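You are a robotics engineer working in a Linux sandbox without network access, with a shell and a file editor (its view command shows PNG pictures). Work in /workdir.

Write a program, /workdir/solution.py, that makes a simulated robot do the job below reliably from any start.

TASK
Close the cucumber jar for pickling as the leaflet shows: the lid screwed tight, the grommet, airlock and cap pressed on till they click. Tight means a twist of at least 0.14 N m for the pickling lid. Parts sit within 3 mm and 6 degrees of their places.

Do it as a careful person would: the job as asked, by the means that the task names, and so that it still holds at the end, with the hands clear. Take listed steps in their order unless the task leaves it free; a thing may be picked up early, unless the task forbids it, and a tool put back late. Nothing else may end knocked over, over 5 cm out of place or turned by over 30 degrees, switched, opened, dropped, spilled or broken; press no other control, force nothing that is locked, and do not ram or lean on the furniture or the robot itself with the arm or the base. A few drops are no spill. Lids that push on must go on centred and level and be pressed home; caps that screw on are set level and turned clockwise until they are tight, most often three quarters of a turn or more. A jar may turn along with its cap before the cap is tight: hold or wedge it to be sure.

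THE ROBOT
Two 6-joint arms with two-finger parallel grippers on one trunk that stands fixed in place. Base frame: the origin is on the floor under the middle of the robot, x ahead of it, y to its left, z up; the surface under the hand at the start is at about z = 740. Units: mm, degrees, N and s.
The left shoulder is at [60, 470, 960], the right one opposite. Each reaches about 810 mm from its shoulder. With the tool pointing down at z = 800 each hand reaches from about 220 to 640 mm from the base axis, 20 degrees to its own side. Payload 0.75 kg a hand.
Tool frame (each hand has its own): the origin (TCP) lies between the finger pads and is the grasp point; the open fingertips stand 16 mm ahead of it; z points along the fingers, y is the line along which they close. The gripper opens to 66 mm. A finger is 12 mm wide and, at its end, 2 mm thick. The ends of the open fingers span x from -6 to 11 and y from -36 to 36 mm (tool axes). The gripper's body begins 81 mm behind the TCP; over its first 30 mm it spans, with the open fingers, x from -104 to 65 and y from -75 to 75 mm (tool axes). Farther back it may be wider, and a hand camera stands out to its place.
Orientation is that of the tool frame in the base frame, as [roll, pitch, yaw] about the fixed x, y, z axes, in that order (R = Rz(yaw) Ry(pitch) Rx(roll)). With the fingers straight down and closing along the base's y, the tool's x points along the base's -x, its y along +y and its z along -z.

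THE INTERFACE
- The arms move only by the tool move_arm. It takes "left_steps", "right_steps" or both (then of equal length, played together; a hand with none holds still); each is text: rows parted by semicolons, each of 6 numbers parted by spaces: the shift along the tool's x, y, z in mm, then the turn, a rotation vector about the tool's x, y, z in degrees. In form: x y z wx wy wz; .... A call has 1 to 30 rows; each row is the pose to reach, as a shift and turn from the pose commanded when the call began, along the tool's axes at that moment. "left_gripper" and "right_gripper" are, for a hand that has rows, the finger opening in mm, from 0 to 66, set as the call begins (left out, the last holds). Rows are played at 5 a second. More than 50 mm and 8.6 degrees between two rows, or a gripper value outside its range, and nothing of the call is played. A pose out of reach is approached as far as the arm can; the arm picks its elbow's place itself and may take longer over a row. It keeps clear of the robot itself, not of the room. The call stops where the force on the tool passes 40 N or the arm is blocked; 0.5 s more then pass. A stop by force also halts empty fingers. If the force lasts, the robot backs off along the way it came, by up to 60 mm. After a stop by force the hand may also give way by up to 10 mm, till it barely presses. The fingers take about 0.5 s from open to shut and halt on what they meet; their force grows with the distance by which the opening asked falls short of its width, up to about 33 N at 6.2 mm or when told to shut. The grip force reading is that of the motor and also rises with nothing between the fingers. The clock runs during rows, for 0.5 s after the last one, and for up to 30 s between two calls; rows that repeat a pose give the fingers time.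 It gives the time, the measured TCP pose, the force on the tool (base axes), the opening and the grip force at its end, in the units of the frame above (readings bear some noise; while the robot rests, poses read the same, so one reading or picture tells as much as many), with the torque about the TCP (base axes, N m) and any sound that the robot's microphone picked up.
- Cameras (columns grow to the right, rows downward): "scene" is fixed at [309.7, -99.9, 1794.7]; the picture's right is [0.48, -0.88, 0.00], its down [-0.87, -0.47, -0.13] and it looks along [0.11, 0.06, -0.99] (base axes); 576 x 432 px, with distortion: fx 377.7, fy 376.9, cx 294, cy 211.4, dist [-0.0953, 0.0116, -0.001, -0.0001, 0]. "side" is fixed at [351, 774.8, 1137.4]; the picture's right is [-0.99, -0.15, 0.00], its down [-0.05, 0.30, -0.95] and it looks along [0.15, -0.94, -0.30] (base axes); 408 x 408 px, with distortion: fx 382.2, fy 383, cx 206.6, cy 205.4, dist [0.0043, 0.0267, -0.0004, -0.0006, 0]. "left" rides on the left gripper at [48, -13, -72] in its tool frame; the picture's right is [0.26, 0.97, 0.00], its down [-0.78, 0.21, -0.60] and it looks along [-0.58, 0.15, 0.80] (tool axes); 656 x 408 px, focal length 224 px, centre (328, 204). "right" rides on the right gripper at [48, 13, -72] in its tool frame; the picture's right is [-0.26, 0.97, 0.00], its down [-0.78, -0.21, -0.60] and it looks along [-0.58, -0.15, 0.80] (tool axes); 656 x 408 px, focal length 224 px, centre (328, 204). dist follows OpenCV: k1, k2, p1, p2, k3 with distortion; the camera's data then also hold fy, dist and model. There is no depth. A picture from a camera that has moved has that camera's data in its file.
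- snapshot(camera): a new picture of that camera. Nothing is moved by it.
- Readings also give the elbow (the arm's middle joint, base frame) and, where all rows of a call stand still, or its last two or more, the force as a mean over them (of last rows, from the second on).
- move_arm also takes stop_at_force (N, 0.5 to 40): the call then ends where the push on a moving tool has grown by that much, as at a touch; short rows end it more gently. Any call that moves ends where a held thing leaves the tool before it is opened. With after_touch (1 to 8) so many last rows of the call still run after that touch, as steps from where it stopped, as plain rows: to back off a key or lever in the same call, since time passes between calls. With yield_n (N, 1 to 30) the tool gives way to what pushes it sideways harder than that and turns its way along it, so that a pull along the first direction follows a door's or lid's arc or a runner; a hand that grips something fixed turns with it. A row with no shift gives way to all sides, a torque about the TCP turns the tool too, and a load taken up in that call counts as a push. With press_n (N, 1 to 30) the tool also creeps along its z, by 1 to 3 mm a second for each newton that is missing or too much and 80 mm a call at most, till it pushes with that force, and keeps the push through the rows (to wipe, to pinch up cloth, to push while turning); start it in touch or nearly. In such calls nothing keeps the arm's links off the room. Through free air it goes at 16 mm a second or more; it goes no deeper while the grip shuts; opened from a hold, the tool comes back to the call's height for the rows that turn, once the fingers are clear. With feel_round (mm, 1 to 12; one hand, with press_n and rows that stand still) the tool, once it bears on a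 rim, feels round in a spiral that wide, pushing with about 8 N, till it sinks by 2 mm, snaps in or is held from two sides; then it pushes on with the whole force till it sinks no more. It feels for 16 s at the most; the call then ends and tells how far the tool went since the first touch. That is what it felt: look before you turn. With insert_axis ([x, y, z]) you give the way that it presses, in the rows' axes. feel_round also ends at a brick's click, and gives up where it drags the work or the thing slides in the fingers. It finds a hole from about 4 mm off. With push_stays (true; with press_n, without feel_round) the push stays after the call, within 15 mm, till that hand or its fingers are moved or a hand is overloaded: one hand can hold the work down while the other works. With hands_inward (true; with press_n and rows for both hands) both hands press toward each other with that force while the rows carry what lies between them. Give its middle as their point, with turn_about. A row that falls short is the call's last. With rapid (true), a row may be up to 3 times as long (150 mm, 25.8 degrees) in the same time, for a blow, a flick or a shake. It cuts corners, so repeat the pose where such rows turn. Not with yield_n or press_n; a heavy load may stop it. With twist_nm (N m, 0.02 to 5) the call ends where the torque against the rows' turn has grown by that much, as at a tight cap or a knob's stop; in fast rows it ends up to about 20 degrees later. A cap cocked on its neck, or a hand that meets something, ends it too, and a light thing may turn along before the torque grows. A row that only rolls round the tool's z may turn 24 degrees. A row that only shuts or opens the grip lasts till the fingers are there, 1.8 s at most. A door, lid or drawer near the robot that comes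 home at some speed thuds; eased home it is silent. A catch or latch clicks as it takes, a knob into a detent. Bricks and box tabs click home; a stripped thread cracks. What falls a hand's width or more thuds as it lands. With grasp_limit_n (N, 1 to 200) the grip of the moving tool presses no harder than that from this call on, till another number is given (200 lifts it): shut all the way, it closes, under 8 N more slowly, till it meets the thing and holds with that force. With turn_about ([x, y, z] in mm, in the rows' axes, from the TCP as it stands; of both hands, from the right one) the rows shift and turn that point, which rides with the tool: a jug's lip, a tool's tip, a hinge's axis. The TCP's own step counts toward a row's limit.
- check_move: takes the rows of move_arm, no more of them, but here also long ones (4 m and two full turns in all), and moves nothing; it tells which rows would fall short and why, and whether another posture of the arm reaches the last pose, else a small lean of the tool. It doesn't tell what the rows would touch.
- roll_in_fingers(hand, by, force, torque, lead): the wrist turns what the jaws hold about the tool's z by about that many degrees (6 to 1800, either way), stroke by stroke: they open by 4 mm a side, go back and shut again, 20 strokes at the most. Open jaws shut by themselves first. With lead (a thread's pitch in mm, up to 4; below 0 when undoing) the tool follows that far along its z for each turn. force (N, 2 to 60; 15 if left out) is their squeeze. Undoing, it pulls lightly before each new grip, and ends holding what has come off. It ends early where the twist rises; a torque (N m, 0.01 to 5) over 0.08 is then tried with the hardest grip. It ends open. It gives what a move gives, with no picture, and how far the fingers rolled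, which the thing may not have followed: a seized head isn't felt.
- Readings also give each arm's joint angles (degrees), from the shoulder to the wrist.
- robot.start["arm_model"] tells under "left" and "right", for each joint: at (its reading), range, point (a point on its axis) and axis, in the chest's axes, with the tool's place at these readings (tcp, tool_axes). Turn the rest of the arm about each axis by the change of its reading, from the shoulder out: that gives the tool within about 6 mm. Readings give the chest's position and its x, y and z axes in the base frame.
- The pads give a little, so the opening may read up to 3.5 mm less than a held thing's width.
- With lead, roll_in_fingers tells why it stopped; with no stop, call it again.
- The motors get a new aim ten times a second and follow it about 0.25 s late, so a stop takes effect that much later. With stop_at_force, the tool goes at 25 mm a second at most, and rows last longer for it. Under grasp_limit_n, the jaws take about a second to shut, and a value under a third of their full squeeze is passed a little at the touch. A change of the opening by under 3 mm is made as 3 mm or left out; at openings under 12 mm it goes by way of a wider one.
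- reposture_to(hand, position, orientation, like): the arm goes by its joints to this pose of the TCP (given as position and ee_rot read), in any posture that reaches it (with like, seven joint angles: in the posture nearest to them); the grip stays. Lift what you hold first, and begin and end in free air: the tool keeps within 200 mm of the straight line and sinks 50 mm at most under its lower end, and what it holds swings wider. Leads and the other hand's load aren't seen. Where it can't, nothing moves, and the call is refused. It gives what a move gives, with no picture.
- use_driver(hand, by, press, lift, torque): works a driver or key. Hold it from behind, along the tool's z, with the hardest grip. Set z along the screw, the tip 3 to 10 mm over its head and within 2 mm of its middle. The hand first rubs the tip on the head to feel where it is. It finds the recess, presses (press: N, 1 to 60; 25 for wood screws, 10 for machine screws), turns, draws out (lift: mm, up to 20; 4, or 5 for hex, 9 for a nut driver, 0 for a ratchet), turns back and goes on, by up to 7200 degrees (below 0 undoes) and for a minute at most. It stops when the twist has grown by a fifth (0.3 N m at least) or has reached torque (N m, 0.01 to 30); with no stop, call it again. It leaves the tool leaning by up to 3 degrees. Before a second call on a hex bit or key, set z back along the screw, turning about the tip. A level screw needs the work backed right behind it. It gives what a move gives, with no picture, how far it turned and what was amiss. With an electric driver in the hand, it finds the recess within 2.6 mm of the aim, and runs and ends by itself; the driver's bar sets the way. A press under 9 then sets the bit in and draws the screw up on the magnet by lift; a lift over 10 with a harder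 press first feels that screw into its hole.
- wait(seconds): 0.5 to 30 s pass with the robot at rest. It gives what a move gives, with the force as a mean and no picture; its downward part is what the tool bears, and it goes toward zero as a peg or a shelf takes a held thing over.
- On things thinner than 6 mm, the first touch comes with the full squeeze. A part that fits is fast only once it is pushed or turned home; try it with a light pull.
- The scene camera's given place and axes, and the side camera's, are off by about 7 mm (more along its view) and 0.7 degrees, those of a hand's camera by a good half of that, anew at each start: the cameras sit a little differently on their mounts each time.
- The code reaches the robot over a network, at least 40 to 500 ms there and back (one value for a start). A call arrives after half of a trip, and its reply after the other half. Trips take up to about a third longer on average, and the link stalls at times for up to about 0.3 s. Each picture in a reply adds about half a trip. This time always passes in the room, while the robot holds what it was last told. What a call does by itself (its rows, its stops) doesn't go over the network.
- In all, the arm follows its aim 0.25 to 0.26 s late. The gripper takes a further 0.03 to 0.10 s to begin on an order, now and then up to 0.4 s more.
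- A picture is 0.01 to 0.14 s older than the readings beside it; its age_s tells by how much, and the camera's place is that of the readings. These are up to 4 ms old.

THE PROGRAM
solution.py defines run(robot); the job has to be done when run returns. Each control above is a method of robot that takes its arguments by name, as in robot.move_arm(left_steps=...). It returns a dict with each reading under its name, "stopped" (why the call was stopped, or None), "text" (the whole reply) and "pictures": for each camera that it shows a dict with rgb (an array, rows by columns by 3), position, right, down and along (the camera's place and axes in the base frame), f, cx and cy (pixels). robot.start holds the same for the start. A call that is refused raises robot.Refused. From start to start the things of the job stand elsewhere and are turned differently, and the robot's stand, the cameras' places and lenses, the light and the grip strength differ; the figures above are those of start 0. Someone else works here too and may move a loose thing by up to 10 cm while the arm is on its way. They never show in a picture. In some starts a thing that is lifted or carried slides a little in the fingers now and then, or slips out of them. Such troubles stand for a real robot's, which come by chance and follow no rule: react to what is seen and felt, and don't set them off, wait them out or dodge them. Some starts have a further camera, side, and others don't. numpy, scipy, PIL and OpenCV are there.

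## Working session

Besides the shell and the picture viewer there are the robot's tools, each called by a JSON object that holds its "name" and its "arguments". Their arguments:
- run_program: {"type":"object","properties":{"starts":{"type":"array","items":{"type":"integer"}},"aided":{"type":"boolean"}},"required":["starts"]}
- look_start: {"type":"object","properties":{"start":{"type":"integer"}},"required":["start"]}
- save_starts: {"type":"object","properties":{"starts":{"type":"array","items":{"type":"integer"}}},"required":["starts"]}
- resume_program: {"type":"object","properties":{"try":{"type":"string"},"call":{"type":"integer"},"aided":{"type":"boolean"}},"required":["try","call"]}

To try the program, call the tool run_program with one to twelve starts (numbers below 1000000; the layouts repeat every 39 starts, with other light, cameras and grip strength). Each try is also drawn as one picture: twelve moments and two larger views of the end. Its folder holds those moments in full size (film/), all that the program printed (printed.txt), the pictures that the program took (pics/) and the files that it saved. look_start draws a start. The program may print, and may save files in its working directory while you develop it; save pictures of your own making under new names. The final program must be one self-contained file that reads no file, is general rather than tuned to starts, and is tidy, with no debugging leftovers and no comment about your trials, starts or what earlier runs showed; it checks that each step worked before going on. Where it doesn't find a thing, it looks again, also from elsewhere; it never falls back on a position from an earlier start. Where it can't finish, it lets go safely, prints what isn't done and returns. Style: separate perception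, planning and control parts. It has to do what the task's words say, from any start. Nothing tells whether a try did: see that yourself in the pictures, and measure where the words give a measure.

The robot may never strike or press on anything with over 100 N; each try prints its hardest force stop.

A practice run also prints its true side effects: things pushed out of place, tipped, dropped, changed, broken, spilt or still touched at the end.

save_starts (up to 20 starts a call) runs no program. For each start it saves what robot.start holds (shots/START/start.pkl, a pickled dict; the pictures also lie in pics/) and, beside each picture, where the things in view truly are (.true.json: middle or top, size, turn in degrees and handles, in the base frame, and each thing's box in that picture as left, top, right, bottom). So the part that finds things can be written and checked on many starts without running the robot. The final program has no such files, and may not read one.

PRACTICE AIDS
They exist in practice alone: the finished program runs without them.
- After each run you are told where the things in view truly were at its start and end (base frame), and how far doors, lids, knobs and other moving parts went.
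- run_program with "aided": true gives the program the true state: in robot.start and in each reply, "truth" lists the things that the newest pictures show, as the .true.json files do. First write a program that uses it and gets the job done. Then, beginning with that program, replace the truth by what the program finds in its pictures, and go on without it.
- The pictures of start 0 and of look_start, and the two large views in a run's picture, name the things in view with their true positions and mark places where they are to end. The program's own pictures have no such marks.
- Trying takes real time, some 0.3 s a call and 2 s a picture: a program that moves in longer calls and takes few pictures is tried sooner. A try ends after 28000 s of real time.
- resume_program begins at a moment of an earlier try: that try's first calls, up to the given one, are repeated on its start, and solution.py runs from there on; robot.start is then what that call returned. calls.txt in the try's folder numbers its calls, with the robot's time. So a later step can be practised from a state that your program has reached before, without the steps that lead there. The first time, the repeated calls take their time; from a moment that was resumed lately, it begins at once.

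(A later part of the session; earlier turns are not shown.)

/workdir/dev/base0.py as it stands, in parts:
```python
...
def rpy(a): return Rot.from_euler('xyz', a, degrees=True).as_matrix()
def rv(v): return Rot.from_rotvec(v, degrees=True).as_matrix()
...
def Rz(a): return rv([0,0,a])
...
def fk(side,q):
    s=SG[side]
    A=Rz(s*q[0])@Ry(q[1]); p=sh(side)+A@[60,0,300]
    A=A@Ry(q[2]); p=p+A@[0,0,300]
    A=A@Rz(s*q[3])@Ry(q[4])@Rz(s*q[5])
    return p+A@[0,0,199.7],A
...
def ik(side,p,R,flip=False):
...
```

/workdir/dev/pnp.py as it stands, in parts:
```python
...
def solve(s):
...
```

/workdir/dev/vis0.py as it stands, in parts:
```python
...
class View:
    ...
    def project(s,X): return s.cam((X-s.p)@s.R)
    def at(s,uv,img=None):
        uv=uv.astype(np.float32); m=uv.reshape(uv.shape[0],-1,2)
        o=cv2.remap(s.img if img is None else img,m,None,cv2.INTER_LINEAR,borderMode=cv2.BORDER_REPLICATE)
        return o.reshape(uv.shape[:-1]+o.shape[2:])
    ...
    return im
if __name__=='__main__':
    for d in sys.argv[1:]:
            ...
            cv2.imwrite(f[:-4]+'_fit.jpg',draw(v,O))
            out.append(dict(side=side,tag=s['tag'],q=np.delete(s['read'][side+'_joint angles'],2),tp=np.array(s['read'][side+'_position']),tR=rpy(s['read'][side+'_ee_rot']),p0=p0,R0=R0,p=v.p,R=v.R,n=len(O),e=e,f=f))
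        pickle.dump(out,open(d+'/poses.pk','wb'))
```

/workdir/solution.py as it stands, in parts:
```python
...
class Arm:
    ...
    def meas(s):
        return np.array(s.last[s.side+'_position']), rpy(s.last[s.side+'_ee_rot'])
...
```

View /workdir/v/a.png

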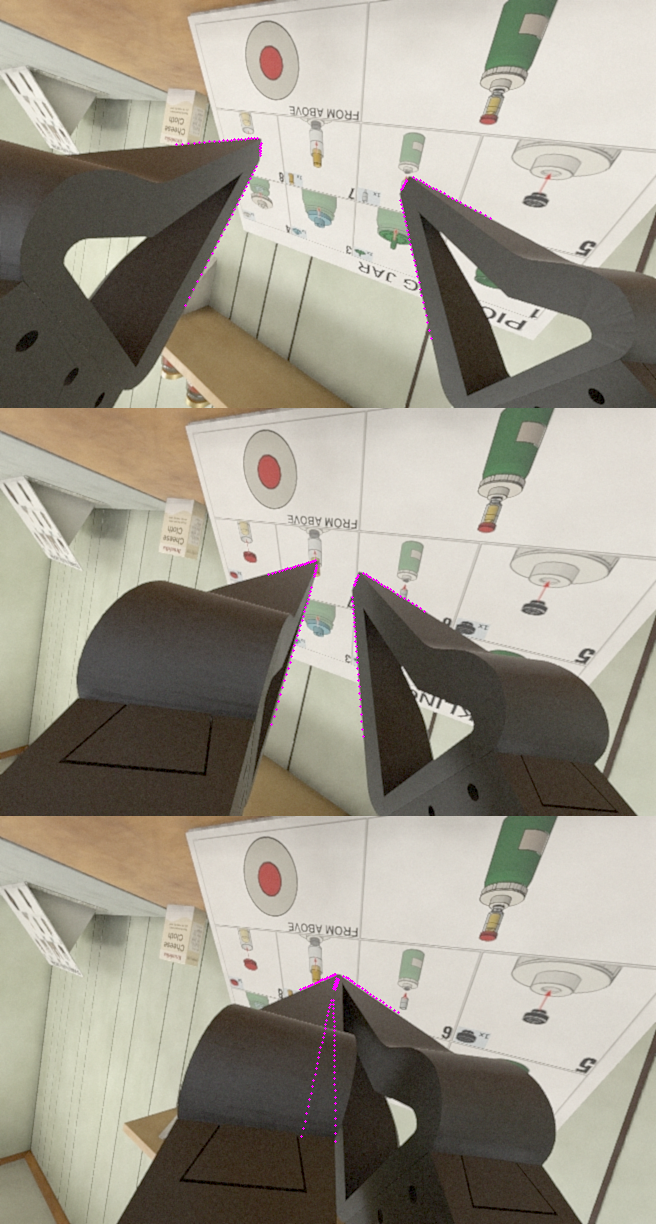

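```bash
cd /workdir
cat > dev/col.py <<'E'
from vis0 import *
import json
S={}
for i in range(39):
    s=pickle.load(open(f'shots/{i}/start.pkl','rb'))
    for cam in ('scene','left','right'):
        im=cv2.GaussianBlur(s['pictures'][cam]['rgb'].astype(np.float32),(0,0),.6); h,sa,v=cv2.split(cv2.cvtColor(im/255,cv2.COLOR_RGB2HSV))
        m=(h>14)&(h<40)&(sa>.52)&(v>.25); wood=np.median(im[m],0); S.setdefault('wood raw',[]).append(cv2.cvtColor(np.float32([[wood/255]]),cv2.COLOR_RGB2HSV)[0,0])
        n=im*(np.array([150,98,52])/wood)/255
        for t in json.load(open(f'shots/{i}/pics/000_{cam}.true.json'))['things']:
            if 'box' not in t: continue
            a,b,c,d=t['box']; w,hh=c-a,d-b
            if min(w,hh)<7 or not .7<w/hh<1.4: continue
            for nm,img in (('',n),(' raw',im/255)):
                px=np.median(img[b+hh//4:d-hh//4+1,a+w//4:c-w//4+1].reshape(-1,3),0); o=cv2.cvtColor(np.float32([[px]]),cv2.COLOR_RGB2HSV)[0,0]; o[0]=(o[0]+60)%360-60
                if t['name'].split()[-1] in 'jar press weight float lid grommet airlock cap block leaflet'.split(): S.setdefault(t['name'].split()[-1]+nm,[]).append(o)
for k in sorted(S): A=np.array(S[k]); print(k.ljust(12),len(A),'H',np.percentile(A[:,0],[4,15,50,85,97]).round(),'S',np.percentile(A[:,1],[4,15,50,85,97]),'V',np.percentile(A[:,2],[4,15,50,85,97]))
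E
python3 dev/col.py
cat > dev/meas.py <<'E'
from vis0 import *
from fing import nominal
E
cat > dev/meas.py <<'E'
from vis0 import *
X0={'left':np.array([0.2,-0.1,0.2,-0.7,0.3,0.2,-1.2,-2.9,1.2,0,.3,0,2.6,-1.1,.6]),'right':np.array([-.6,.3,-.2,1.2,-1,4,3,-3.8,-1.5,-.1,.3,.5,-5.8,0,4.3])}
def load(f):
    s=pickle.load(open(f,'rb')); v=View(s['pic']); side=s['cam']; x=X0[side]; tp=np.array(s['read'][side+'_position']); tR=rpy(s['read'][side+'_ee_rot'])
    p,R=fk(side,ik(side,tp,tR)+x[:6]); R=R@rv(x[9:12]); v.p,v.R=p+x[12:]+R@(tR.T@(v.p-tp)+x[6:9]),R@tR.T@v.R
    return v,s
def plane(v,u,z):
    d=v.R@np.r_[(np.array(u)-v.c)/v.f,1]; return v.p+d*(z-v.p[2])/d[2]
def ortho(v,o,a,b,ra,rb,sc):
    A,B=np.meshgrid(np.arange(*ra,1/sc),np.arange(*rb,1/sc)); im=v.at(v.project(o+A[...,None]*a+B[...,None]*b),v.rgb)[:,:,::-1]
    im=np.ascontiguousarray((255*(im/255)**.7).astype(np.uint8)); st=10 if sc>2 else 50
    for k in range(-2000,2000,st):
        if ra[0]<k<ra[1]: x=int((k-ra[0])*sc); cv2.line(im,(x,0),(x,8),(255,0,255)); cv2.putText(im,str(k),(x-8,20),0,.35,(255,0,255))
        if rb[0]<k<rb[1]: y=int((k-rb[0])*sc); cv2.line(im,(0,y),(8,y),(255,0,255)); cv2.putText(im,str(k),(10,y+4),0,.35,(255,0,255))
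    return im
if __name__=='__main__':
    ims=[]
    for f in ('runs/008_start0/s022.pkl','runs/008_start0/s021.pkl'):
        v,s=load(f); o=np.array([415,-274,740.]); d=o-v.p; d[2]=0; d/=np.linalg.norm(d)
        ims.append(ortho(v,o,np.cross(d,[0,0,1]),np.array([0,0,-1]),(-70,70),(-200,-60),4))
    v,s=load('runs/005_start0/s020.pkl'); a=Rz(-45)@[1,0,0]; ims.append(ortho(v,np.array([564,-119,757.]),a,np.cross(a,[0,0,1]),(-70,70),(-70,70),4))
    top=np.hstack(ims); ims=[]
    v,s=load('runs/005_start0/s015.pkl'); ims.append(ortho(v,np.array([415,-274,905.]),np.array([1,0,0]),np.array([0,-1,0]),(-70,70),(-70,70),4))
    s=pickle.load(open('runs/008_start0/s024.pkl','rb')); v=View(s['pic']); k=s['pic']['dist']
    v.cam=lambda Y:(lambda u:u*(1+k[0]*(u*u).sum(-1,keepdims=True)+k[1]*(u*u).sum(-1,keepdims=True)**2)*v.f+v.c)(Y[...,:2]/Y[...,2:])
    ims.append(ortho(v,np.array([0,0,833.]),np.array([0,-1,0]),np.array([-1,0,0]),(-700,700),(-500,200),.8))
    cv2.imwrite('v/a.png',np.vstack([top,np.hstack(ims)]))
    # stand edge from the left camera (two points) and the scene camera
    v,s=load('runs/008_start0/s010.pkl')
    for z in (800,833,860): print(z,[plane(v,(529-u/1.3,407-w/1.3),z) for u,w in((352,368),(410,528))])
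E
python3 dev/meas.py
```

```text
airlock      35 H [26. 29. 33. 39. 45.] S [0.18 0.24 0.3  0.38 0.48] V [0.3  0.46 0.49 0.52 0.53]
airlock raw  35 H [28. 30. 34. 56. 73.] S [0.07 0.12 0.21 0.32 0.38] V [0.3  0.45 0.54 0.62 0.74]
block        81 H [34. 34. 35. 38. 42.] S [0.45 0.47 0.51 0.53 0.54] V [0.58 0.75 0.8  0.85 0.87]
block raw    81 H [34. 36. 38. 43. 51.] S [0.38 0.4  0.44 0.48 0.51] V [0.6  0.74 0.87 0.98 1.  ]
cap          83 H [5. 6. 6. 7. 9.] S [0.54 0.67 0.76 0.78 0.79] V [0.63 0.69 0.75 0.79 0.84]
cap raw      83 H [3. 4. 5. 6. 7.] S [0.48 0.61 0.72 0.76 0.77] V [0.61 0.73 0.83 0.93 0.98]
float        58 H [38. 40. 43. 47. 49.] S [0.67 0.72 0.78 0.83 0.86] V [0.56 0.67 0.8  0.89 0.93]
float raw    58 H [40. 43. 47. 50. 53.] S [0.64 0.68 0.76 0.81 0.84] V [0.57 0.73 0.89 0.99 1.  ]
grommet      77 H [25. 29. 33. 39. 57.] S [0.13 0.17 0.24 0.34 0.38] V [0.12 0.14 0.17 0.19 0.21]
grommet raw  77 H [ 21.  29.  36.  85. 167.] S [0.03 0.05 0.14 0.28 0.32] V [0.13 0.14 0.18 0.22 0.25]
jar          58 H [37. 58. 62. 67. 71.] S [0.31 0.34 0.37 0.4  0.42] V [0.16 0.31 0.34 0.36 0.38]
jar raw      58 H [45. 66. 74. 81. 88.] S [0.26 0.29 0.32 0.35 0.39] V [0.18 0.33 0.38 0.43 0.5 ]
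leaflet      39 H [35. 38. 40. 45. 54.] S [0.15 0.16 0.19 0.25 0.32] V [0.14 0.17 0.81 0.88 0.92]
leaflet raw  39 H [ 37.  39.  50.  82. 109.] S [0.04 0.06 0.1  0.19 0.25] V [0.16 0.19 0.85 0.97 1.  ]
lid          88 H [31. 35. 39. 42. 44.] S [0.14 0.16 0.18 0.22 0.29] V [0.24 0.67 0.77 0.81 0.87]
lid raw      88 H [ 38.  42.  52.  78. 136.] S [0.03 0.04 0.08 0.13 0.19] V [0.29 0.7  0.84 0.95 0.99]
press        85 H [103. 108. 112. 115. 117.] S [0.4  0.44 0.48 0.52 0.53] V [0.33 0.37 0.44 0.48 0.51]
press raw    85 H [110. 115. 121. 126. 130.] S [0.34 0.42 0.47 0.51 0.53] V [0.36 0.42 0.51 0.61 0.65]
weight       91 H [107. 166. 172. 175. 180.] S [0.14 0.2  0.23 0.25 0.28] V [0.37 0.45 0.52 0.58 0.66]
weight raw   91 H [159. 179. 187. 192. 194.] S [0.21 0.25 0.3  0.34 0.38] V [0.41 0.5  0.64 0.75 0.87]
wood raw     117 H [28. 28. 30. 31. 32.] S [0.57 0.58 0.61 0.63 0.65] V [0.53 0.57 0.65 0.73 0.79]
800 [array([ 161.1 , -674.64,  800.  ]), array([ 188.72, -145.06,  800.  ])]
833 [array([ 188.04, -555.28,  833.  ]), array([211.82, -99.37, 833.  ])]
860 [array([ 210.08, -457.62,  860.  ]), array([230.71, -61.98, 860.  ])]
```

View /workdir/v/a.png

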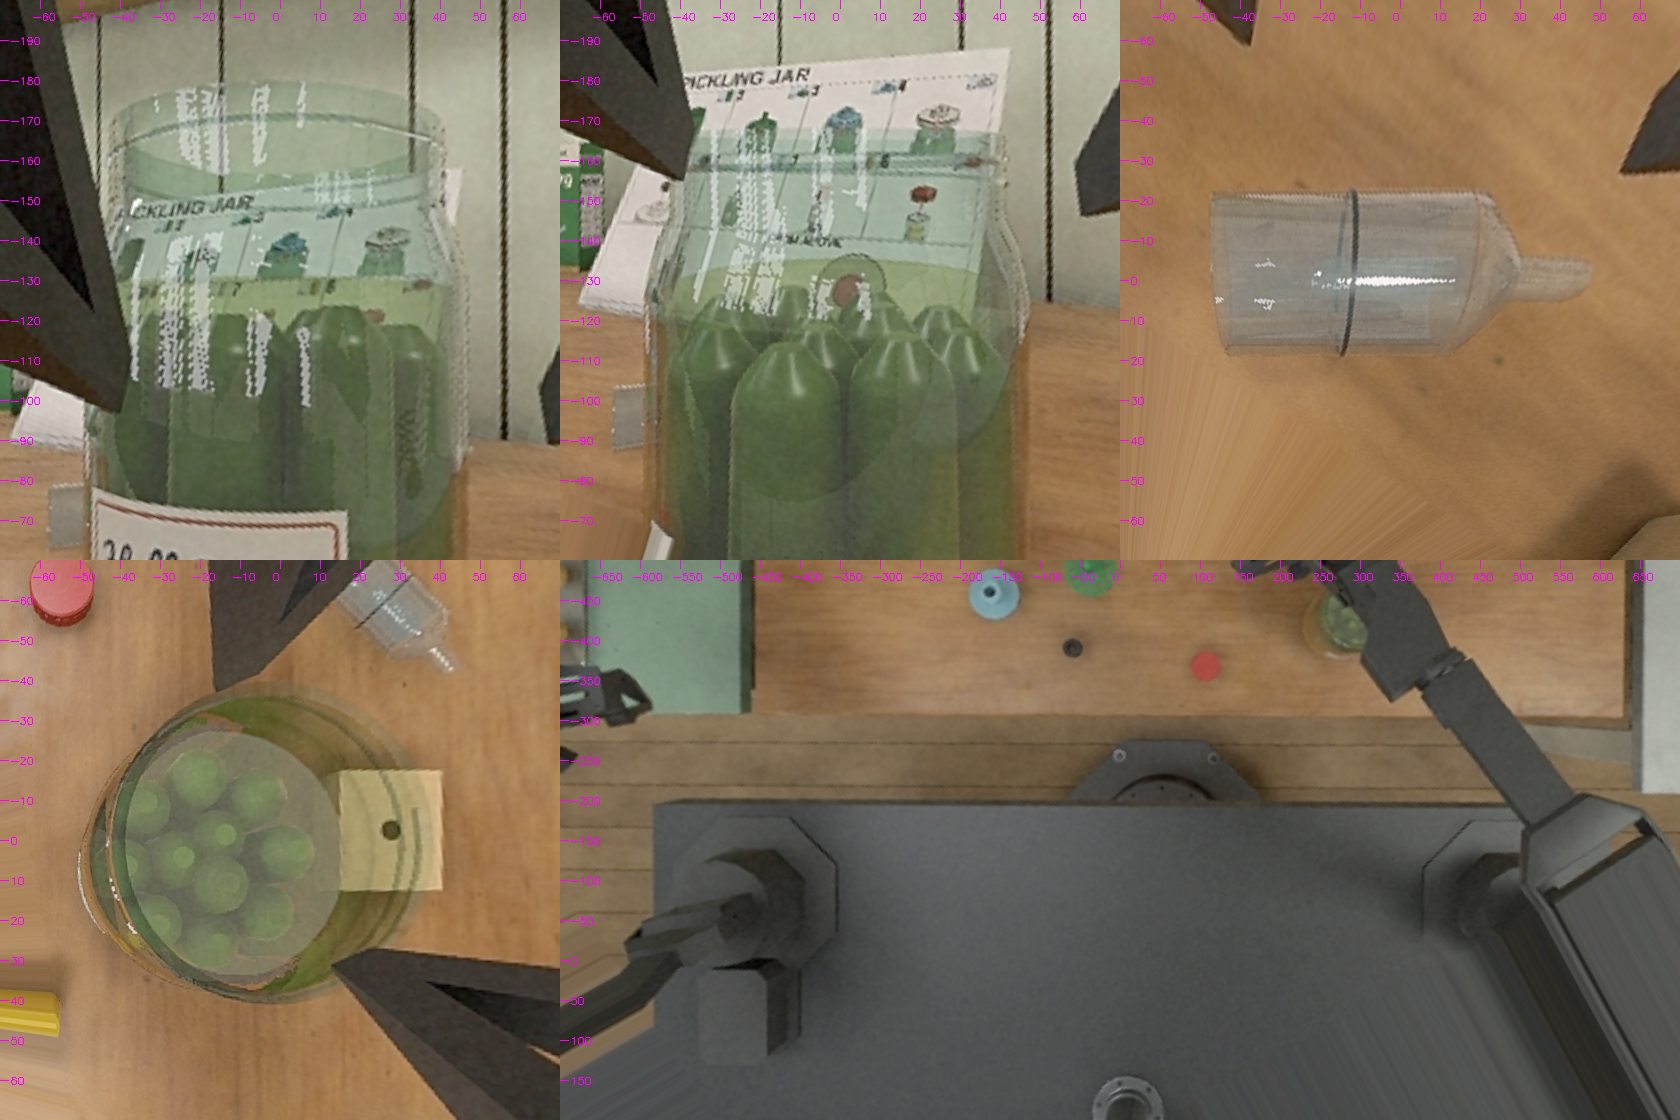

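```bash
cd /workdir
mkdir -p dev/src; cat > dev/src/10_geometry.py <<'E'
"""Closes the cucumber jar for pickling: press, weight, lid, grommet, airlock, float, cap.

The file has five parts: geometry, perception, planning, control and the job itself.
Lengths are in mm, angles in degrees, forces in N and torques in N m.
"""
from dataclasses import dataclass, field, replace

import cv2
import numpy as np
from scipy.optimize import least_squares
from scipy.spatial.transform import Rotation

# =============================================================================================
# Geometry: rotations, the arms and the parts
# =============================================================================================

UP = np.array([0.0, 0.0, 1.0])
SIDES = {"left": -1, "right": 1}
JOINT_MIN = np.array([-175.0, -104.0, 2.0, -175.0, -105.0, -175.0])
JOINT_MAX = np.array([175.0, 70.0, 178.0, 175.0, 126.0, 175.0])
UPPER_ARM = np.array([60.0, 0.0, 300.0])
FOREARM = 300.0
WRIST_TO_TCP = 199.7


class Trouble(Exception):
    """A step did not work out; the message says what was seen or felt."""


def unit(v):
    return v / np.maximum(np.linalg.norm(v, axis=-1, keepdims=True), 1e-9)


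def turn(rotvec):
    return Rotation.from_rotvec(rotvec, degrees=True).as_matrix()


def rotvec_of(matrix):
    return Rotation.from_matrix(matrix).as_rotvec(degrees=True)


def about(axis, angle):
    """Rotation matrices about the x (0), y (1) or z (2) axis, for one angle or many."""
    a = np.radians(angle)
    i, j = (axis + 1) % 3, (axis + 2) % 3
    m = np.zeros(np.shape(a) + (3, 3))
    m[..., axis, axis] = 1.0
    m[..., i, i] = m[..., j, j] = np.cos(a)
    m[..., j, i] = np.sin(a)
    m[..., i, j] = -np.sin(a)
    return m


def frame_along(axis):
    """A rotation whose z is the given axis."""
    z = unit(np.asarray(axis, float))
    x = unit(np.cross([0.0, 1.0, 0.0] if abs(z[1]) < 0.9 else [1.0, 0.0, 0.0], z))
    return np.column_stack([x, np.cross(z, x), z])


def angle_between(a, b):
    return np.degrees(np.arccos(np.clip(np.sum(unit(a) * unit(b), axis=-1), -1, 1)))


def bearing(v):
    return np.degrees(np.arctan2(v[..., 1], v[..., 0]))


def hand_axes(heading, tilt):
    """Tool axes with a level closing line, the fingers leaning by tilt toward the heading."""
    return about(2, heading) @ about(1, 180.0 - np.asarray(tilt, float))


def shoulder(side):
    return np.array([60.0, -470.0 * SIDES[side], 960.0])


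def arm_chain(side, q):
    """Elbow, wrist, TCP and tool axes at the joint angles q (one set or many)."""
    s = SIDES[side]
    axes = about(2, s * q[..., 0]) @ about(1, q[..., 1])
    elbow = shoulder(side) + axes @ UPPER_ARM
    axes = axes @ about(1, q[..., 2])
    wrist = elbow + FOREARM * axes[..., 2]
    axes = axes @ about(2, s * q[..., 3]) @ about(1, q[..., 4]) @ about(2, s * q[..., 5])
    return elbow, wrist, wrist + WRIST_TO_TCP * axes[..., 2], axes


def arm_joints(side, tcp, axes):
    """Joint angles, elbow up and wrist bent forward, for tool poses; NaN where out of reach."""
    s = SIDES[side]
    wrist = tcp - WRIST_TO_TCP * axes[..., 2] - shoulder(side)
    upper = np.linalg.norm(UPPER_ARM)
    crank = np.degrees(np.arctan2(UPPER_ARM[0], UPPER_ARM[2]))
    cosine = (np.sum(wrist**2, axis=-1) - upper**2 - FOREARM**2) / (2 * upper * FOREARM)
    bend = np.arccos(np.where(np.abs(cosine) <= 1, cosine, np.nan))
    lean = np.arctan2(np.hypot(wrist[..., 0], wrist[..., 1]), wrist[..., 2])
    lean = lean - np.arctan2(FOREARM * np.sin(bend), upper + FOREARM * np.cos(bend))
    waist, lift, elbow = bearing(wrist), np.degrees(lean) - crank, np.degrees(bend) + crank
    m = np.swapaxes(about(2, waist) @ about(1, lift + elbow), -1, -2) @ axes
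    roll = np.degrees(np.arctan2(m[..., 1, 2], m[..., 0, 2]))
    pitch = np.degrees(np.arccos(np.clip(m[..., 2, 2], -1, 1)))
    spin = np.degrees(np.arctan2(m[..., 2, 1], -m[..., 2, 0]))
    return np.stack([s * waist, lift, elbow, s * roll, pitch, s * spin], axis=-1)


def arm_jacobian(side, q, point=(0.0, 0.0, 0.0)):
    """Shift (mm) of a point of the tool and turn (degrees) of the tool, per degree of each joint."""
    _, _, tcp, axes = arm_chain(side, q + np.vstack([np.zeros(6), 1e-3 * np.eye(6)]))
    places = tcp + axes @ np.asarray(point, float)
    return 1e3 * np.hstack([places[1:] - places[0], rotvec_of(axes[1:] @ axes[0].T)]).T

E
cat > dev/exp_servo.py <<'E'
import pickle,sys
np.set_printoptions(precision=2, suppress=True, linewidth=160)
class A:
    def __init__(s,robot,side):
        s.r=robot;s.side=side;s.take(robot.start); s.cp,s.cR=s.p,s.R; s.cmd=s.q.copy()
        s.lead=np.array([[-.2,-.9,-.4,-.2,-.2,-.2],[.2,.2,.5,.2,.2,.2]]); s.D=[]
    def take(s,l):
        s.l=l; s.p=np.array(l[s.side+'_position']); s.R=Rotation.from_euler('xyz',l[s.side+'_ee_rot'],degrees=True).as_matrix(); s.q=arm_joints(s.side,s.p,s.R)
    def send(s,Q,**kw):
        _,_,P,R=arm_chain(s.side,np.array(Q)); rows=np.hstack([(P-s.cp)@s.cR,rotvec_of(s.cR.T@R)]); q0=s.q
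        s.take(s.r.move_arm(**{s.side+'_steps':';'.join(' '.join('%.3f'%x for x in r) for r in rows)},**kw)); s.cp,s.cR,s.cmd=P[-1],R[-1],np.array(Q[-1])
        s.D.append((q0,s.cmd,s.q,s.l[s.side+'_joint angles'],s.l[s.side+'_ft_force'],s.l[s.side+'_torque']))
    def go(s,q):
        n=int(abs(q-s.cmd).sum()/7)+1; Q=list(np.linspace(s.cmd,q,n+1)[1:])+[q]
        for i in range(0,len(Q),20): s.send(Q[i:i+20])
    def nudge(s,dq,tol=.03):
        d=(dq>0).astype(int); act=abs(dq)>tol; j=np.arange(6)
        cmd=np.where(act,s.q+dq+s.lead[d,j],s.cmd); s.send([(s.cmd+cmd)/2,cmd,cmd])
        s.lead[d[act],j[act]]=(s.cmd-s.q)[act]
def run(robot):
    sys.stdout=open('log.txt','w',buffering=1); rng=np.random.default_rng(0); out={}
    for side in SIDES:
        a=A(robot,side); s=SIDES[side]
        for r,t in ((330,0),(520,0),(640,35)):
            p=shoulder(side)+about(2,s*12)@[r,0,20]; R=hand_axes(s*12,t); a.go(arm_joints(side,p,R))
            for k in range(4): a.go(arm_joints(side,p,R)+rng.choice([-1,1],6)*rng.uniform(1,3,6))
            for k in range(4):
                g=p+rng.uniform(-8,8,3); E=[]
                for i in range(3): a.nudge(arm_joints(side,g,R)-a.q); E.append(a.p-g)
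                for i in range(3):
                    J=arm_jacobian(side,a.q)[:2,3:5]; dq=np.zeros(6); dq[3:5]=np.linalg.solve(J.T@J+.3*np.eye(2),J.T@(g-a.p)[:2]); a.nudge(dq); E.append(a.p-g)
                print(side,r,' '.join('%.1f/%.1f'%(np.hypot(*e[:2]),e[2]) for e in E),a.lead.ravel().round(1).tolist() if k==3 else '')
        a.go(arm_joints(side,shoulder(side)+[300,0,80],hand_axes(0,0))); out[side]=a.D
    pickle.dump(out,open('d.pk','wb'))
E
cat dev/src/10_geometry.py dev/exp_servo.py > solution.py
```

```text
(no output)
```

{"name": "run_program", "arguments": {"starts": [0,11]}}

```text
start 0: the program ran to its end; ended at 258 s after 180 calls; force stops 0; side effects: none; picture: runs/009_start0/film.png
truly, at the start (base frame, mm): cucumber jar middle [415.0, -274.0, 822.0], turned -85.0 degrees; pickle press middle [490.0, 63.0, 759.0], turned -114.0 degrees; pickling weight middle [455.0, 194.0, 757.0], turned -97.0 degrees; airlock float middle [346.0, -361.0, 761.0], turned 143.0 degrees; pickling lid middle [605.0, 208.0, 758.0], turned 75.0 degrees; grommet middle [382.0, 87.0, 748.0], turned -148.0 degrees; airlock middle [564.0, -119.0, 757.0], turned 45.0 degrees; airlock cap middle [358.0, -95.0, 746.0], turned -89.0 degrees; airlock block middle [550.0, -250.0, 754.0], turned -90.0 degrees
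truly, at the end (base frame, mm): cucumber jar middle [415.0, -274.0, 822.0], turned -85.0 degrees; pickle press middle [490.0, 63.0, 759.0], turned -114.0 degrees; pickling weight middle [455.0, 194.0, 757.0], turned -97.0 degrees; airlock float middle [346.0, -361.0, 761.0], turned 143.0 degrees; pickling lid middle [605.0, 208.0, 758.0], turned 75.0 degrees; grommet middle [382.0, 87.0, 748.0], turned -148.0 degrees; airlock middle [564.0, -119.0, 757.0], turned 45.0 degrees; airlock cap middle [358.0, -95.0, 746.0], turned -89.0 degrees; airlock block middle [550.0, -250.0, 754.0], turned -90.0 degrees; pinwheel middle [400.0, 806.0, 755.0], turned 11.0 degrees

start 11: the program ran to its end; ended at 243 s after 179 calls; force stops 0; side effects: none; picture: runs/009_start11/film.png
truly, at the start (base frame, mm): cucumber jar middle [402.0, 122.0, 822.0], turned 19.0 degrees; pickle press middle [452.0, 319.0, 759.0], turned 84.0 degrees; pickling weight middle [583.0, 283.0, 757.0], turned -75.0 degrees; airlock float middle [491.0, -35.0, 761.0], turned -8.0 degrees; pickling lid middle [612.0, 140.0, 758.0], turned -12.0 degrees; grommet middle [426.0, -301.0, 748.0], turned -141.0 degrees; airlock middle [336.0, -2.0, 757.0], turned 35.0 degrees; airlock cap middle [575.0, -125.0, 746.0], turned 26.0 degrees; airlock block middle [500.0, -200.0, 754.0], turned -90.0 degrees
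truly, at the end (base frame, mm): cucumber jar middle [402.0, 122.0, 822.0], turned 19.0 degrees; pickle press middle [452.0, 319.0, 759.0], turned 84.0 degrees; pickling weight middle [583.0, 283.0, 757.0], turned -75.0 degrees; airlock float middle [491.0, -35.0, 761.0], turned -8.0 degrees; pickling lid middle [612.0, 140.0, 758.0], turned -12.0 degrees; grommet middle [426.0, -301.0, 748.0], turned -141.0 degrees; airlock middle [336.0, -2.0, 757.0], turned 35.0 degrees; airlock cap middle [575.0, -125.0, 746.0], turned 26.0 degrees; airlock block middle [500.0, -200.0, 754.0], turned -90.0 degrees
```

```bash
cd /workdir; for d in $(ls -d runs/* | tail -2); do echo $d; cat $d/log.txt; done
```

```text
runs/009_start0
left 330 1.7/-1.8 1.9/-1.9 1.9/-0.1 3.9/0.5 0.2/0.5 1.2/0.8 
left 330 0.3/1.2 0.2/-0.8 0.2/-1.1 0.4/-0.8 0.7/-0.7 0.9/-0.0 
left 330 0.5/0.6 2.0/0.4 1.4/1.0 1.3/1.0 0.1/1.0 0.1/1.0 
left 330 0.6/0.6 0.5/0.6 0.5/0.1 0.6/-0.3 0.7/-0.2 0.8/-0.1 [0.2, -0.5, -0.9, -1.1, 0.3, 0.6, 0.8, 0.4, -0.2, -0.9, 0.2, 0.9]
left 520 3.8/-2.0 0.7/-2.1 1.7/-2.0 1.3/-2.1 0.9/-3.4 0.5/-4.1 
left 520 0.5/0.0 0.9/0.7 0.1/-3.2 0.1/-3.1 0.2/-3.0 0.4/-2.9 
left 520 1.2/-0.5 0.5/-0.1 0.2/0.3 0.2/0.6 0.4/0.6 0.4/-0.1 
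left 520 1.6/-3.3 1.2/2.2 1.0/1.1 2.1/-1.5 0.4/-2.3 0.3/-2.3 [-0.0, -1.6, -0.3, -1.2, 0.2, -0.0, 0.5, 0.1, -0.1, -0.8, -0.2, 0.4]
left 640 3.3/-2.6 0.6/1.2 1.0/-0.8 0.7/-1.1 0.7/-0.8 1.6/-0.3 
left 640 1.6/-1.5 0.1/1.9 0.9/1.7 1.0/1.9 0.8/2.5 0.9/2.6 
left 640 1.5/-2.6 1.1/2.4 0.9/2.9 0.6/1.2 1.1/2.1 0.1/1.0 
left 640 0.9/-3.3 0.8/0.2 0.7/-1.8 2.2/-2.2 1.1/-3.5 0.3/-4.4 [-0.0, -1.9, -0.3, -1.0, 0.2, 0.3, 0.4, -0.1, 0.6, -1.1, 0.2, 0.2]
right 330 3.4/-1.0 1.3/2.8 1.0/-1.6 1.6/-2.5 0.5/-3.2 0.5/-3.3 
right 330 0.1/-1.8 0.6/0.4 1.2/1.0 0.6/0.1 0.8/0.1 0.5/0.2 
right 330 1.8/-0.8 2.4/1.0 1.2/-1.3 1.1/-1.3 0.5/-1.4 0.0/-1.4 
right 330 1.8/-0.4 1.0/-0.4 0.7/-0.3 0.5/0.6 0.4/0.8 0.8/0.8 [-0.0, -0.4, -0.8, -0.8, -0.1, 0.2, 0.3, 0.3, -0.2, -0.7, 0.3, 0.5]
right 520 0.4/-4.0 1.3/-1.3 1.2/1.8 0.6/2.4 1.4/2.5 1.2/2.7 
right 520 1.9/-0.0 1.8/-1.5 0.3/-2.2 0.4/-2.2 0.8/-2.6 0.9/-3.2 
right 520 1.1/0.0 0.9/1.0 1.8/0.7 1.1/0.3 1.2/0.3 0.4/0.5 
right 520 1.8/-0.5 1.0/0.6 1.4/0.4 0.3/-0.9 1.1/-0.6 1.9/-0.5 [-0.0, -1.6, -0.1, -0.8, -0.1, -0.2, 0.4, -0.1, 0.8, -0.8, -0.2, 0.3]
right 640 1.8/-2.6 1.1/0.3 2.8/-2.5 1.4/-3.6 1.2/-3.1 0.7/-2.1 
right 640 1.3/-0.3 0.6/0.2 0.3/0.0 0.4/-0.1 0.7/-1.4 1.1/-0.1 
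right 640 0.5/-1.8 2.0/-1.4 0.8/0.4 1.1/0.6 1.0/0.1 1.2/-0.9 
right 640 0.7/0.7 1.2/0.5 1.3/-0.1 1.3/0.1 0.7/1.1 0.7/1.3 [-0.1, -1.6, -0.3, -1.1, 0.0, -0.0, 0.3, -0.2, 0.2, -1.0, -0.1, 0.3]
runs/009_start11
left 330 1.0/0.2 1.2/0.4 1.5/-1.1 2.3/-1.1 0.9/-0.9 0.7/-0.7 
left 330 1.1/-0.3 0.7/-0.1 0.6/0.6 1.2/1.4 1.4/1.2 0.3/1.3 
left 330 1.0/0.5 1.0/-0.2 0.5/0.3 0.3/0.1 2.5/0.1 1.6/0.2 
left 330 1.4/-0.7 1.2/0.1 0.4/-0.7 0.7/-0.9 0.4/-0.9 0.5/-0.8 [-0.1, -0.9, -0.3, -0.8, -0.2, -0.0, 0.4, -0.0, 0.4, -0.5, -0.1, 0.5]
left 520 0.9/-0.5 0.3/0.7 0.7/-2.2 1.4/-2.9 0.3/-4.5 0.3/-4.7 
left 520 1.1/-0.7 1.5/0.8 1.2/-0.9 1.0/-2.8 1.2/-2.3 1.8/0.7 
left 520 2.6/-4.1 1.8/-0.1 1.7/0.1 1.2/-0.8 0.9/-0.7 0.9/-0.5 
left 520 2.8/5.4 1.9/-2.4 1.4/-3.4 1.7/-3.3 0.4/-2.6 0.4/-2.5 [-0.1, -2.1, 0.4, -0.4, -0.4, -0.2, 0.4, -0.6, 1.4, -0.4, -0.6, 0.3]
left 640 3.6/-1.0 1.5/4.7 0.6/0.6 1.2/-0.9 0.7/-2.3 1.1/-2.3 
left 640 0.3/-4.1 1.4/-3.5 0.2/0.3 0.3/0.5 0.5/0.7 0.9/0.9 
left 640 3.3/2.2 0.7/-0.0 1.7/0.3 0.2/0.1 0.4/0.3 2.1/-1.0 
left 640 0.3/-0.1 1.4/-0.5 0.8/1.1 1.3/0.7 1.8/0.8 1.2/-0.5 [-0.2, -1.9, 0.1, -0.8, -0.8, -0.2, 0.2, -0.2, 1.0, -0.4, -0.1, 0.3]
right 330 1.3/0.8 1.1/0.7 1.0/0.2 1.3/0.1 0.8/0.8 0.5/0.7 
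right 330 3.1/-1.8 1.0/-0.3 0.5/0.4 0.5/0.2 0.5/0.3 1.5/0.7 
right 330 0.8/0.5 0.6/0.3 1.0/0.0 0.6/-0.3 1.2/-0.6 1.5/-0.6 
right 330 1.2/0.1 1.6/0.2 1.0/-0.2 0.7/-0.4 0.7/-0.4 1.2/-0.5 [0.2, -0.4, -0.5, -1.2, 0.3, 0.4, 0.6, 0.3, 0.1, -0.9, 0.3, 0.6]
right 520 1.3/-4.1 0.7/-1.9 0.6/-1.4 1.0/1.0 1.9/2.3 1.2/2.8 
right 520 0.8/0.8 0.8/0.4 0.5/0.1 0.8/-1.9 0.8/-2.7 0.9/-3.8 
right 520 2.4/-0.6 0.7/1.2 1.2/-0.8 0.5/-0.6 2.2/-0.6 1.9/-0.8 
right 520 1.8/0.8 0.5/0.3 1.1/-2.5 1.4/-3.2 1.4/-3.3 0.8/-3.3 [-0.1, -0.9, -0.8, -1.1, -0.5, -0.2, 0.6, 0.4, -0.0, -0.8, -0.3, 0.4]
right 640 3.1/-0.4 0.2/-0.7 0.1/-2.1 0.2/-2.5 0.6/-3.4 1.0/-2.9 
right 640 0.7/-0.6 0.9/-0.7 1.2/-3.3 1.8/-3.5 1.2/-1.9 0.6/-2.5 
right 640 0.9/-2.2 1.8/2.4 0.3/-1.7 0.2/-2.2 0.7/-5.3 0.1/-5.8 
right 640 1.1/1.0 0.6/0.2 1.6/-1.9 2.5/0.4 0.2/-2.0 0.2/-1.9 [-0.2, -1.5, -1.0, -1.0, -0.3, -0.2, 0.6, 0.3, 0.1, -1.1, -0.1, 0.4]
```

```bash
cd /workdir
cat > dev/act.py <<'E'
exec(open('dev/src/10_geometry.py').read())
import pickle
np.set_printoptions(precision=2, suppress=True, linewidth=160)
from PIL import Image,ImageDraw
rows=[]
for st in (0,11):
    S=pickle.load(open(f'shots/{st}/start.pkl','rb'))
    for side,D in pickle.load(open(f'runs/009_start{st}/d.pk','rb')).items():
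        q0,cmd,q=[np.array([d[k] for d in D]) for k in range(3)]; jr=np.array([np.delete(d[3],2) for d in D])
        p0=np.array(S[side+'_position']); R0=Rotation.from_euler('xyz',S[side+'_ee_rot'],degrees=True).as_matrix(); E=hand_axes(0,0)@R0.T
        _,_,P,R=arm_chain(side,cmd); _,_,Pm,Rm=arm_chain(side,q)
        def true(x): return arm_joints(side,(P-p0)@E.T+p0+x[:3],E@R)
        def res(x):
            e=true(x)-q; mv=q-q0; a=np.sin(np.radians(q[:,1]+11)); b=np.sin(np.radians(q[:,1]+q[:,2]))
            m=x[3:9]*np.sign(mv); m[:,1]+=x[9]*a+x[10]*b; m[:,2]+=x[11]*b; m[:,4]+=x[12]+x[13]*np.sin(np.radians(q[:,1]+q[:,2]+q[:,4]))
            return np.nan_to_num(((e-m)*(abs(mv)>.25))).ravel()
        r=least_squares(res,np.zeros(14),loss='soft_l1',f_scale=.2); e=r.fun.reshape(-1,6)
        print(st,side,'pose-vs-joint',(q-jr).std(0),(q-jr).mean(0),'\n   x',r.x,'res',np.array([e[e[:,j]!=0,j].std() for j in range(6)]))
        rows.append((true(r.x),q))
im=Image.new('RGB',(1500,1080),'white'); d=ImageDraw.Draw(im); c,q=rows[0]; sl=slice(36,62)
for j in range(6):
    m=q[sl,j].mean(); sc=55
    for arr,col in((c,'red'),(q,'blue')):
        pts=[(30+i*56,90+j*180-(v-m)*sc) for i,v in enumerate(arr[sl,j])]; d.line(pts,fill=col)
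        for x,y in pts: d.ellipse([x-2,y-2,x+2,y+2],fill=col)
    d.text((2,80+j*180),f'q{j+1}',fill='black'); d.line([(20,90+j*180),(20,90+j*180-sc)],fill='black')
im.save('v/a.png')
E
python3 dev/act.py
```

```text
0 left pose-vs-joint [0.04 0.05 0.07 0.04 0.06 0.05] [-0.   -0.11  0.15 -0.   -0.09  0.05] 
   x [ 1.36  0.7   5.99  0.24  0.68  0.36  0.06  0.03  0.26 -1.03 -0.4  -0.36 -0.28 -0.11] res [0.1  0.22 0.27 0.16 0.23 0.2 ]
0 right pose-vs-joint [0.04 0.05 0.07 0.04 0.06 0.06] [ 0.01 -0.11  0.15  0.   -0.09  0.05] 
   x [ 1.15  0.32  8.    0.2   0.68  0.4   0.08  0.02  0.19 -1.15 -0.47 -0.64  0.13 -0.16] res [0.11 0.22 0.24 0.14 0.22 0.2 ]
11 left pose-vs-joint [0.03 0.04 0.07 0.04 0.05 0.06] [-0.   -0.11  0.15 -0.   -0.09  0.05] 
   x [-0.58  0.23  4.3   0.22  0.69  0.34  0.06  0.06  0.18 -1.31 -0.64 -0.17 -0.34 -0.73] res [0.15 0.25 0.38 0.15 0.29 0.23]
11 right pose-vs-joint [0.04 0.05 0.07 0.04 0.06 0.05] [-0.01 -0.11  0.15  0.   -0.09  0.04] 
   x [ 2.9  -1.28  7.68  0.25  0.65  0.38  0.06  0.03  0.3  -1.2  -0.28 -0.19 -0.46 -0.26] res [0.19 0.21 0.23 0.13 0.2  0.24]
```

View /workdir/v/a.png

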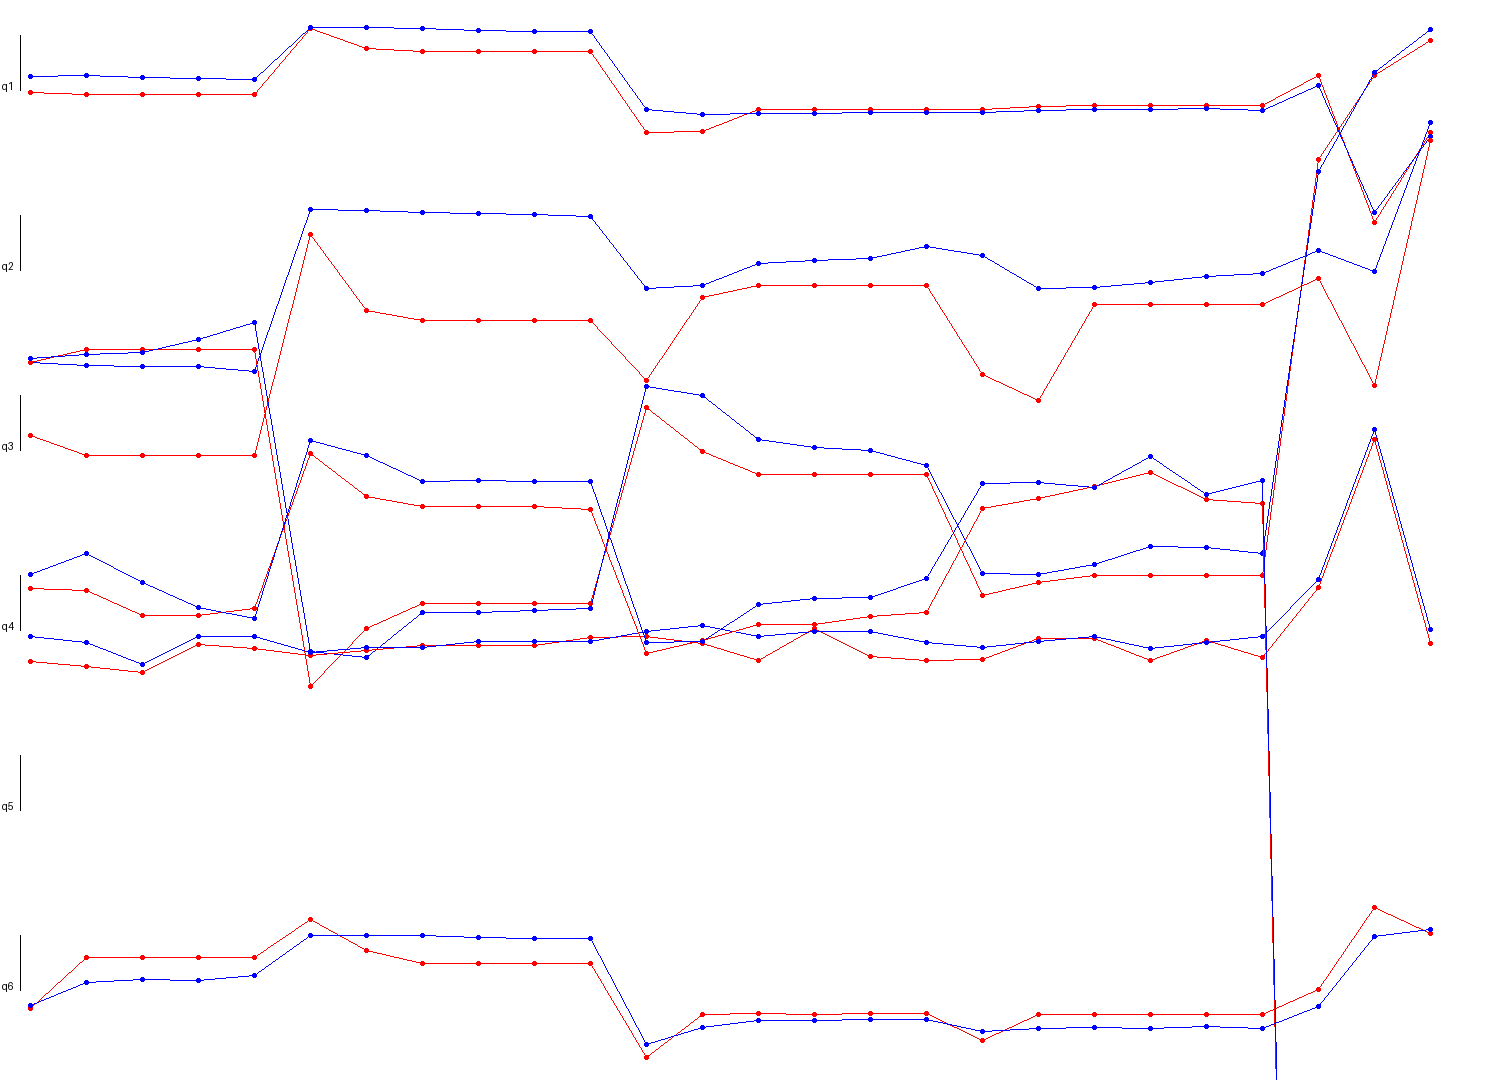

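```bash
cd /workdir; python3 - <<'E'
s=open('dev/exp_servo.py').read()
s=s[:s.index('def run')]+'''
def run(robot):
    sys.stdout=open('log.txt','w',buffering=1)
    side='right'; a=A(robot,side); a.cR=hand_axes(0,0); a.cp=a.cp+[0,0,8]; a.cmd=arm_joints(side,a.cp,a.cR)
    p=shoulder(side)+[450,0,20]; R=hand_axes(0,0); a.go(arm_joints(side,p+[0,0,30],R)); a.go(arm_joints(side,p,R))
    def seq(tag,cmds,rows=2):
        print(tag); q0=a.q.copy(); c0=a.cmd.copy(); p0=a.p.copy()
        for c in cmds:
            a.send([c]*rows); print('  c',(a.cmd-c0)[[0,1,2,4]],'q',(a.q-q0)[[0,1,2,4]],'p',a.p-p0)
    seq('hold',[a.cmd]*3)
    seq('z',[arm_joints(side,p-[0,0,.5*k],R) for k in range(1,11)])
    seq('q5',[a.cmd+np.eye(6)[4]*.08*k for k in [1,2,3,4,5,6,7,8,7,6,5,4,3,2]])
    seq('q1',[a.cmd+np.eye(6)[0]*.08*k for k in range(1,11)])
    seq('q2',[a.cmd+np.eye(6)[1]*.15*k for k in [-1,-2,-3,-4,-5,-6,-7,-8,-9,-10,-11,-12]])
    seq('hold',[a.cmd]*3,10)
'''
open('solution.py','w').write(open('dev/src/10_geometry.py').read()+s)
E
```

```text
(no output)
```

{"name": "run_program", "arguments": {"starts": [0], "aided": true}}

```text
start 0: the program ran to its end; ended at 67 s after 54 calls; force stops 0; side effects: none; picture: runs/010_start0/film.png
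truly, at the start (base frame, mm): cucumber jar middle [415.0, -274.0, 822.0], turned -85.0 degrees; pickle press middle [490.0, 63.0, 759.0], turned -114.0 degrees; pickling weight middle [455.0, 194.0, 757.0], turned -97.0 degrees; airlock float middle [346.0, -361.0, 761.0], turned 143.0 degrees; pickling lid middle [605.0, 208.0, 758.0], turned 75.0 degrees; grommet middle [382.0, 87.0, 748.0], turned -148.0 degrees; airlock middle [564.0, -119.0, 757.0], turned 45.0 degrees; airlock cap middle [358.0, -95.0, 746.0], turned -89.0 degrees; airlock block middle [550.0, -250.0, 754.0], turned -90.0 degrees
truly, at the end (base frame, mm): cucumber jar middle [415.0, -274.0, 822.0], turned -85.0 degrees; pickle press middle [490.0, 63.0, 759.0], turned -114.0 degrees; pickling weight middle [455.0, 194.0, 757.0], turned -97.0 degrees; airlock float middle [346.0, -361.0, 761.0], turned 143.0 degrees; pickling lid middle [605.0, 208.0, 758.0], turned 75.0 degrees; grommet middle [382.0, 87.0, 748.0], turned -148.0 degrees; airlock middle [564.0, -119.0, 757.0], turned 45.0 degrees; airlock cap middle [358.0, -95.0, 746.0], turned -89.0 degrees; airlock block middle [550.0, -250.0, 754.0], turned -90.0 degrees
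```

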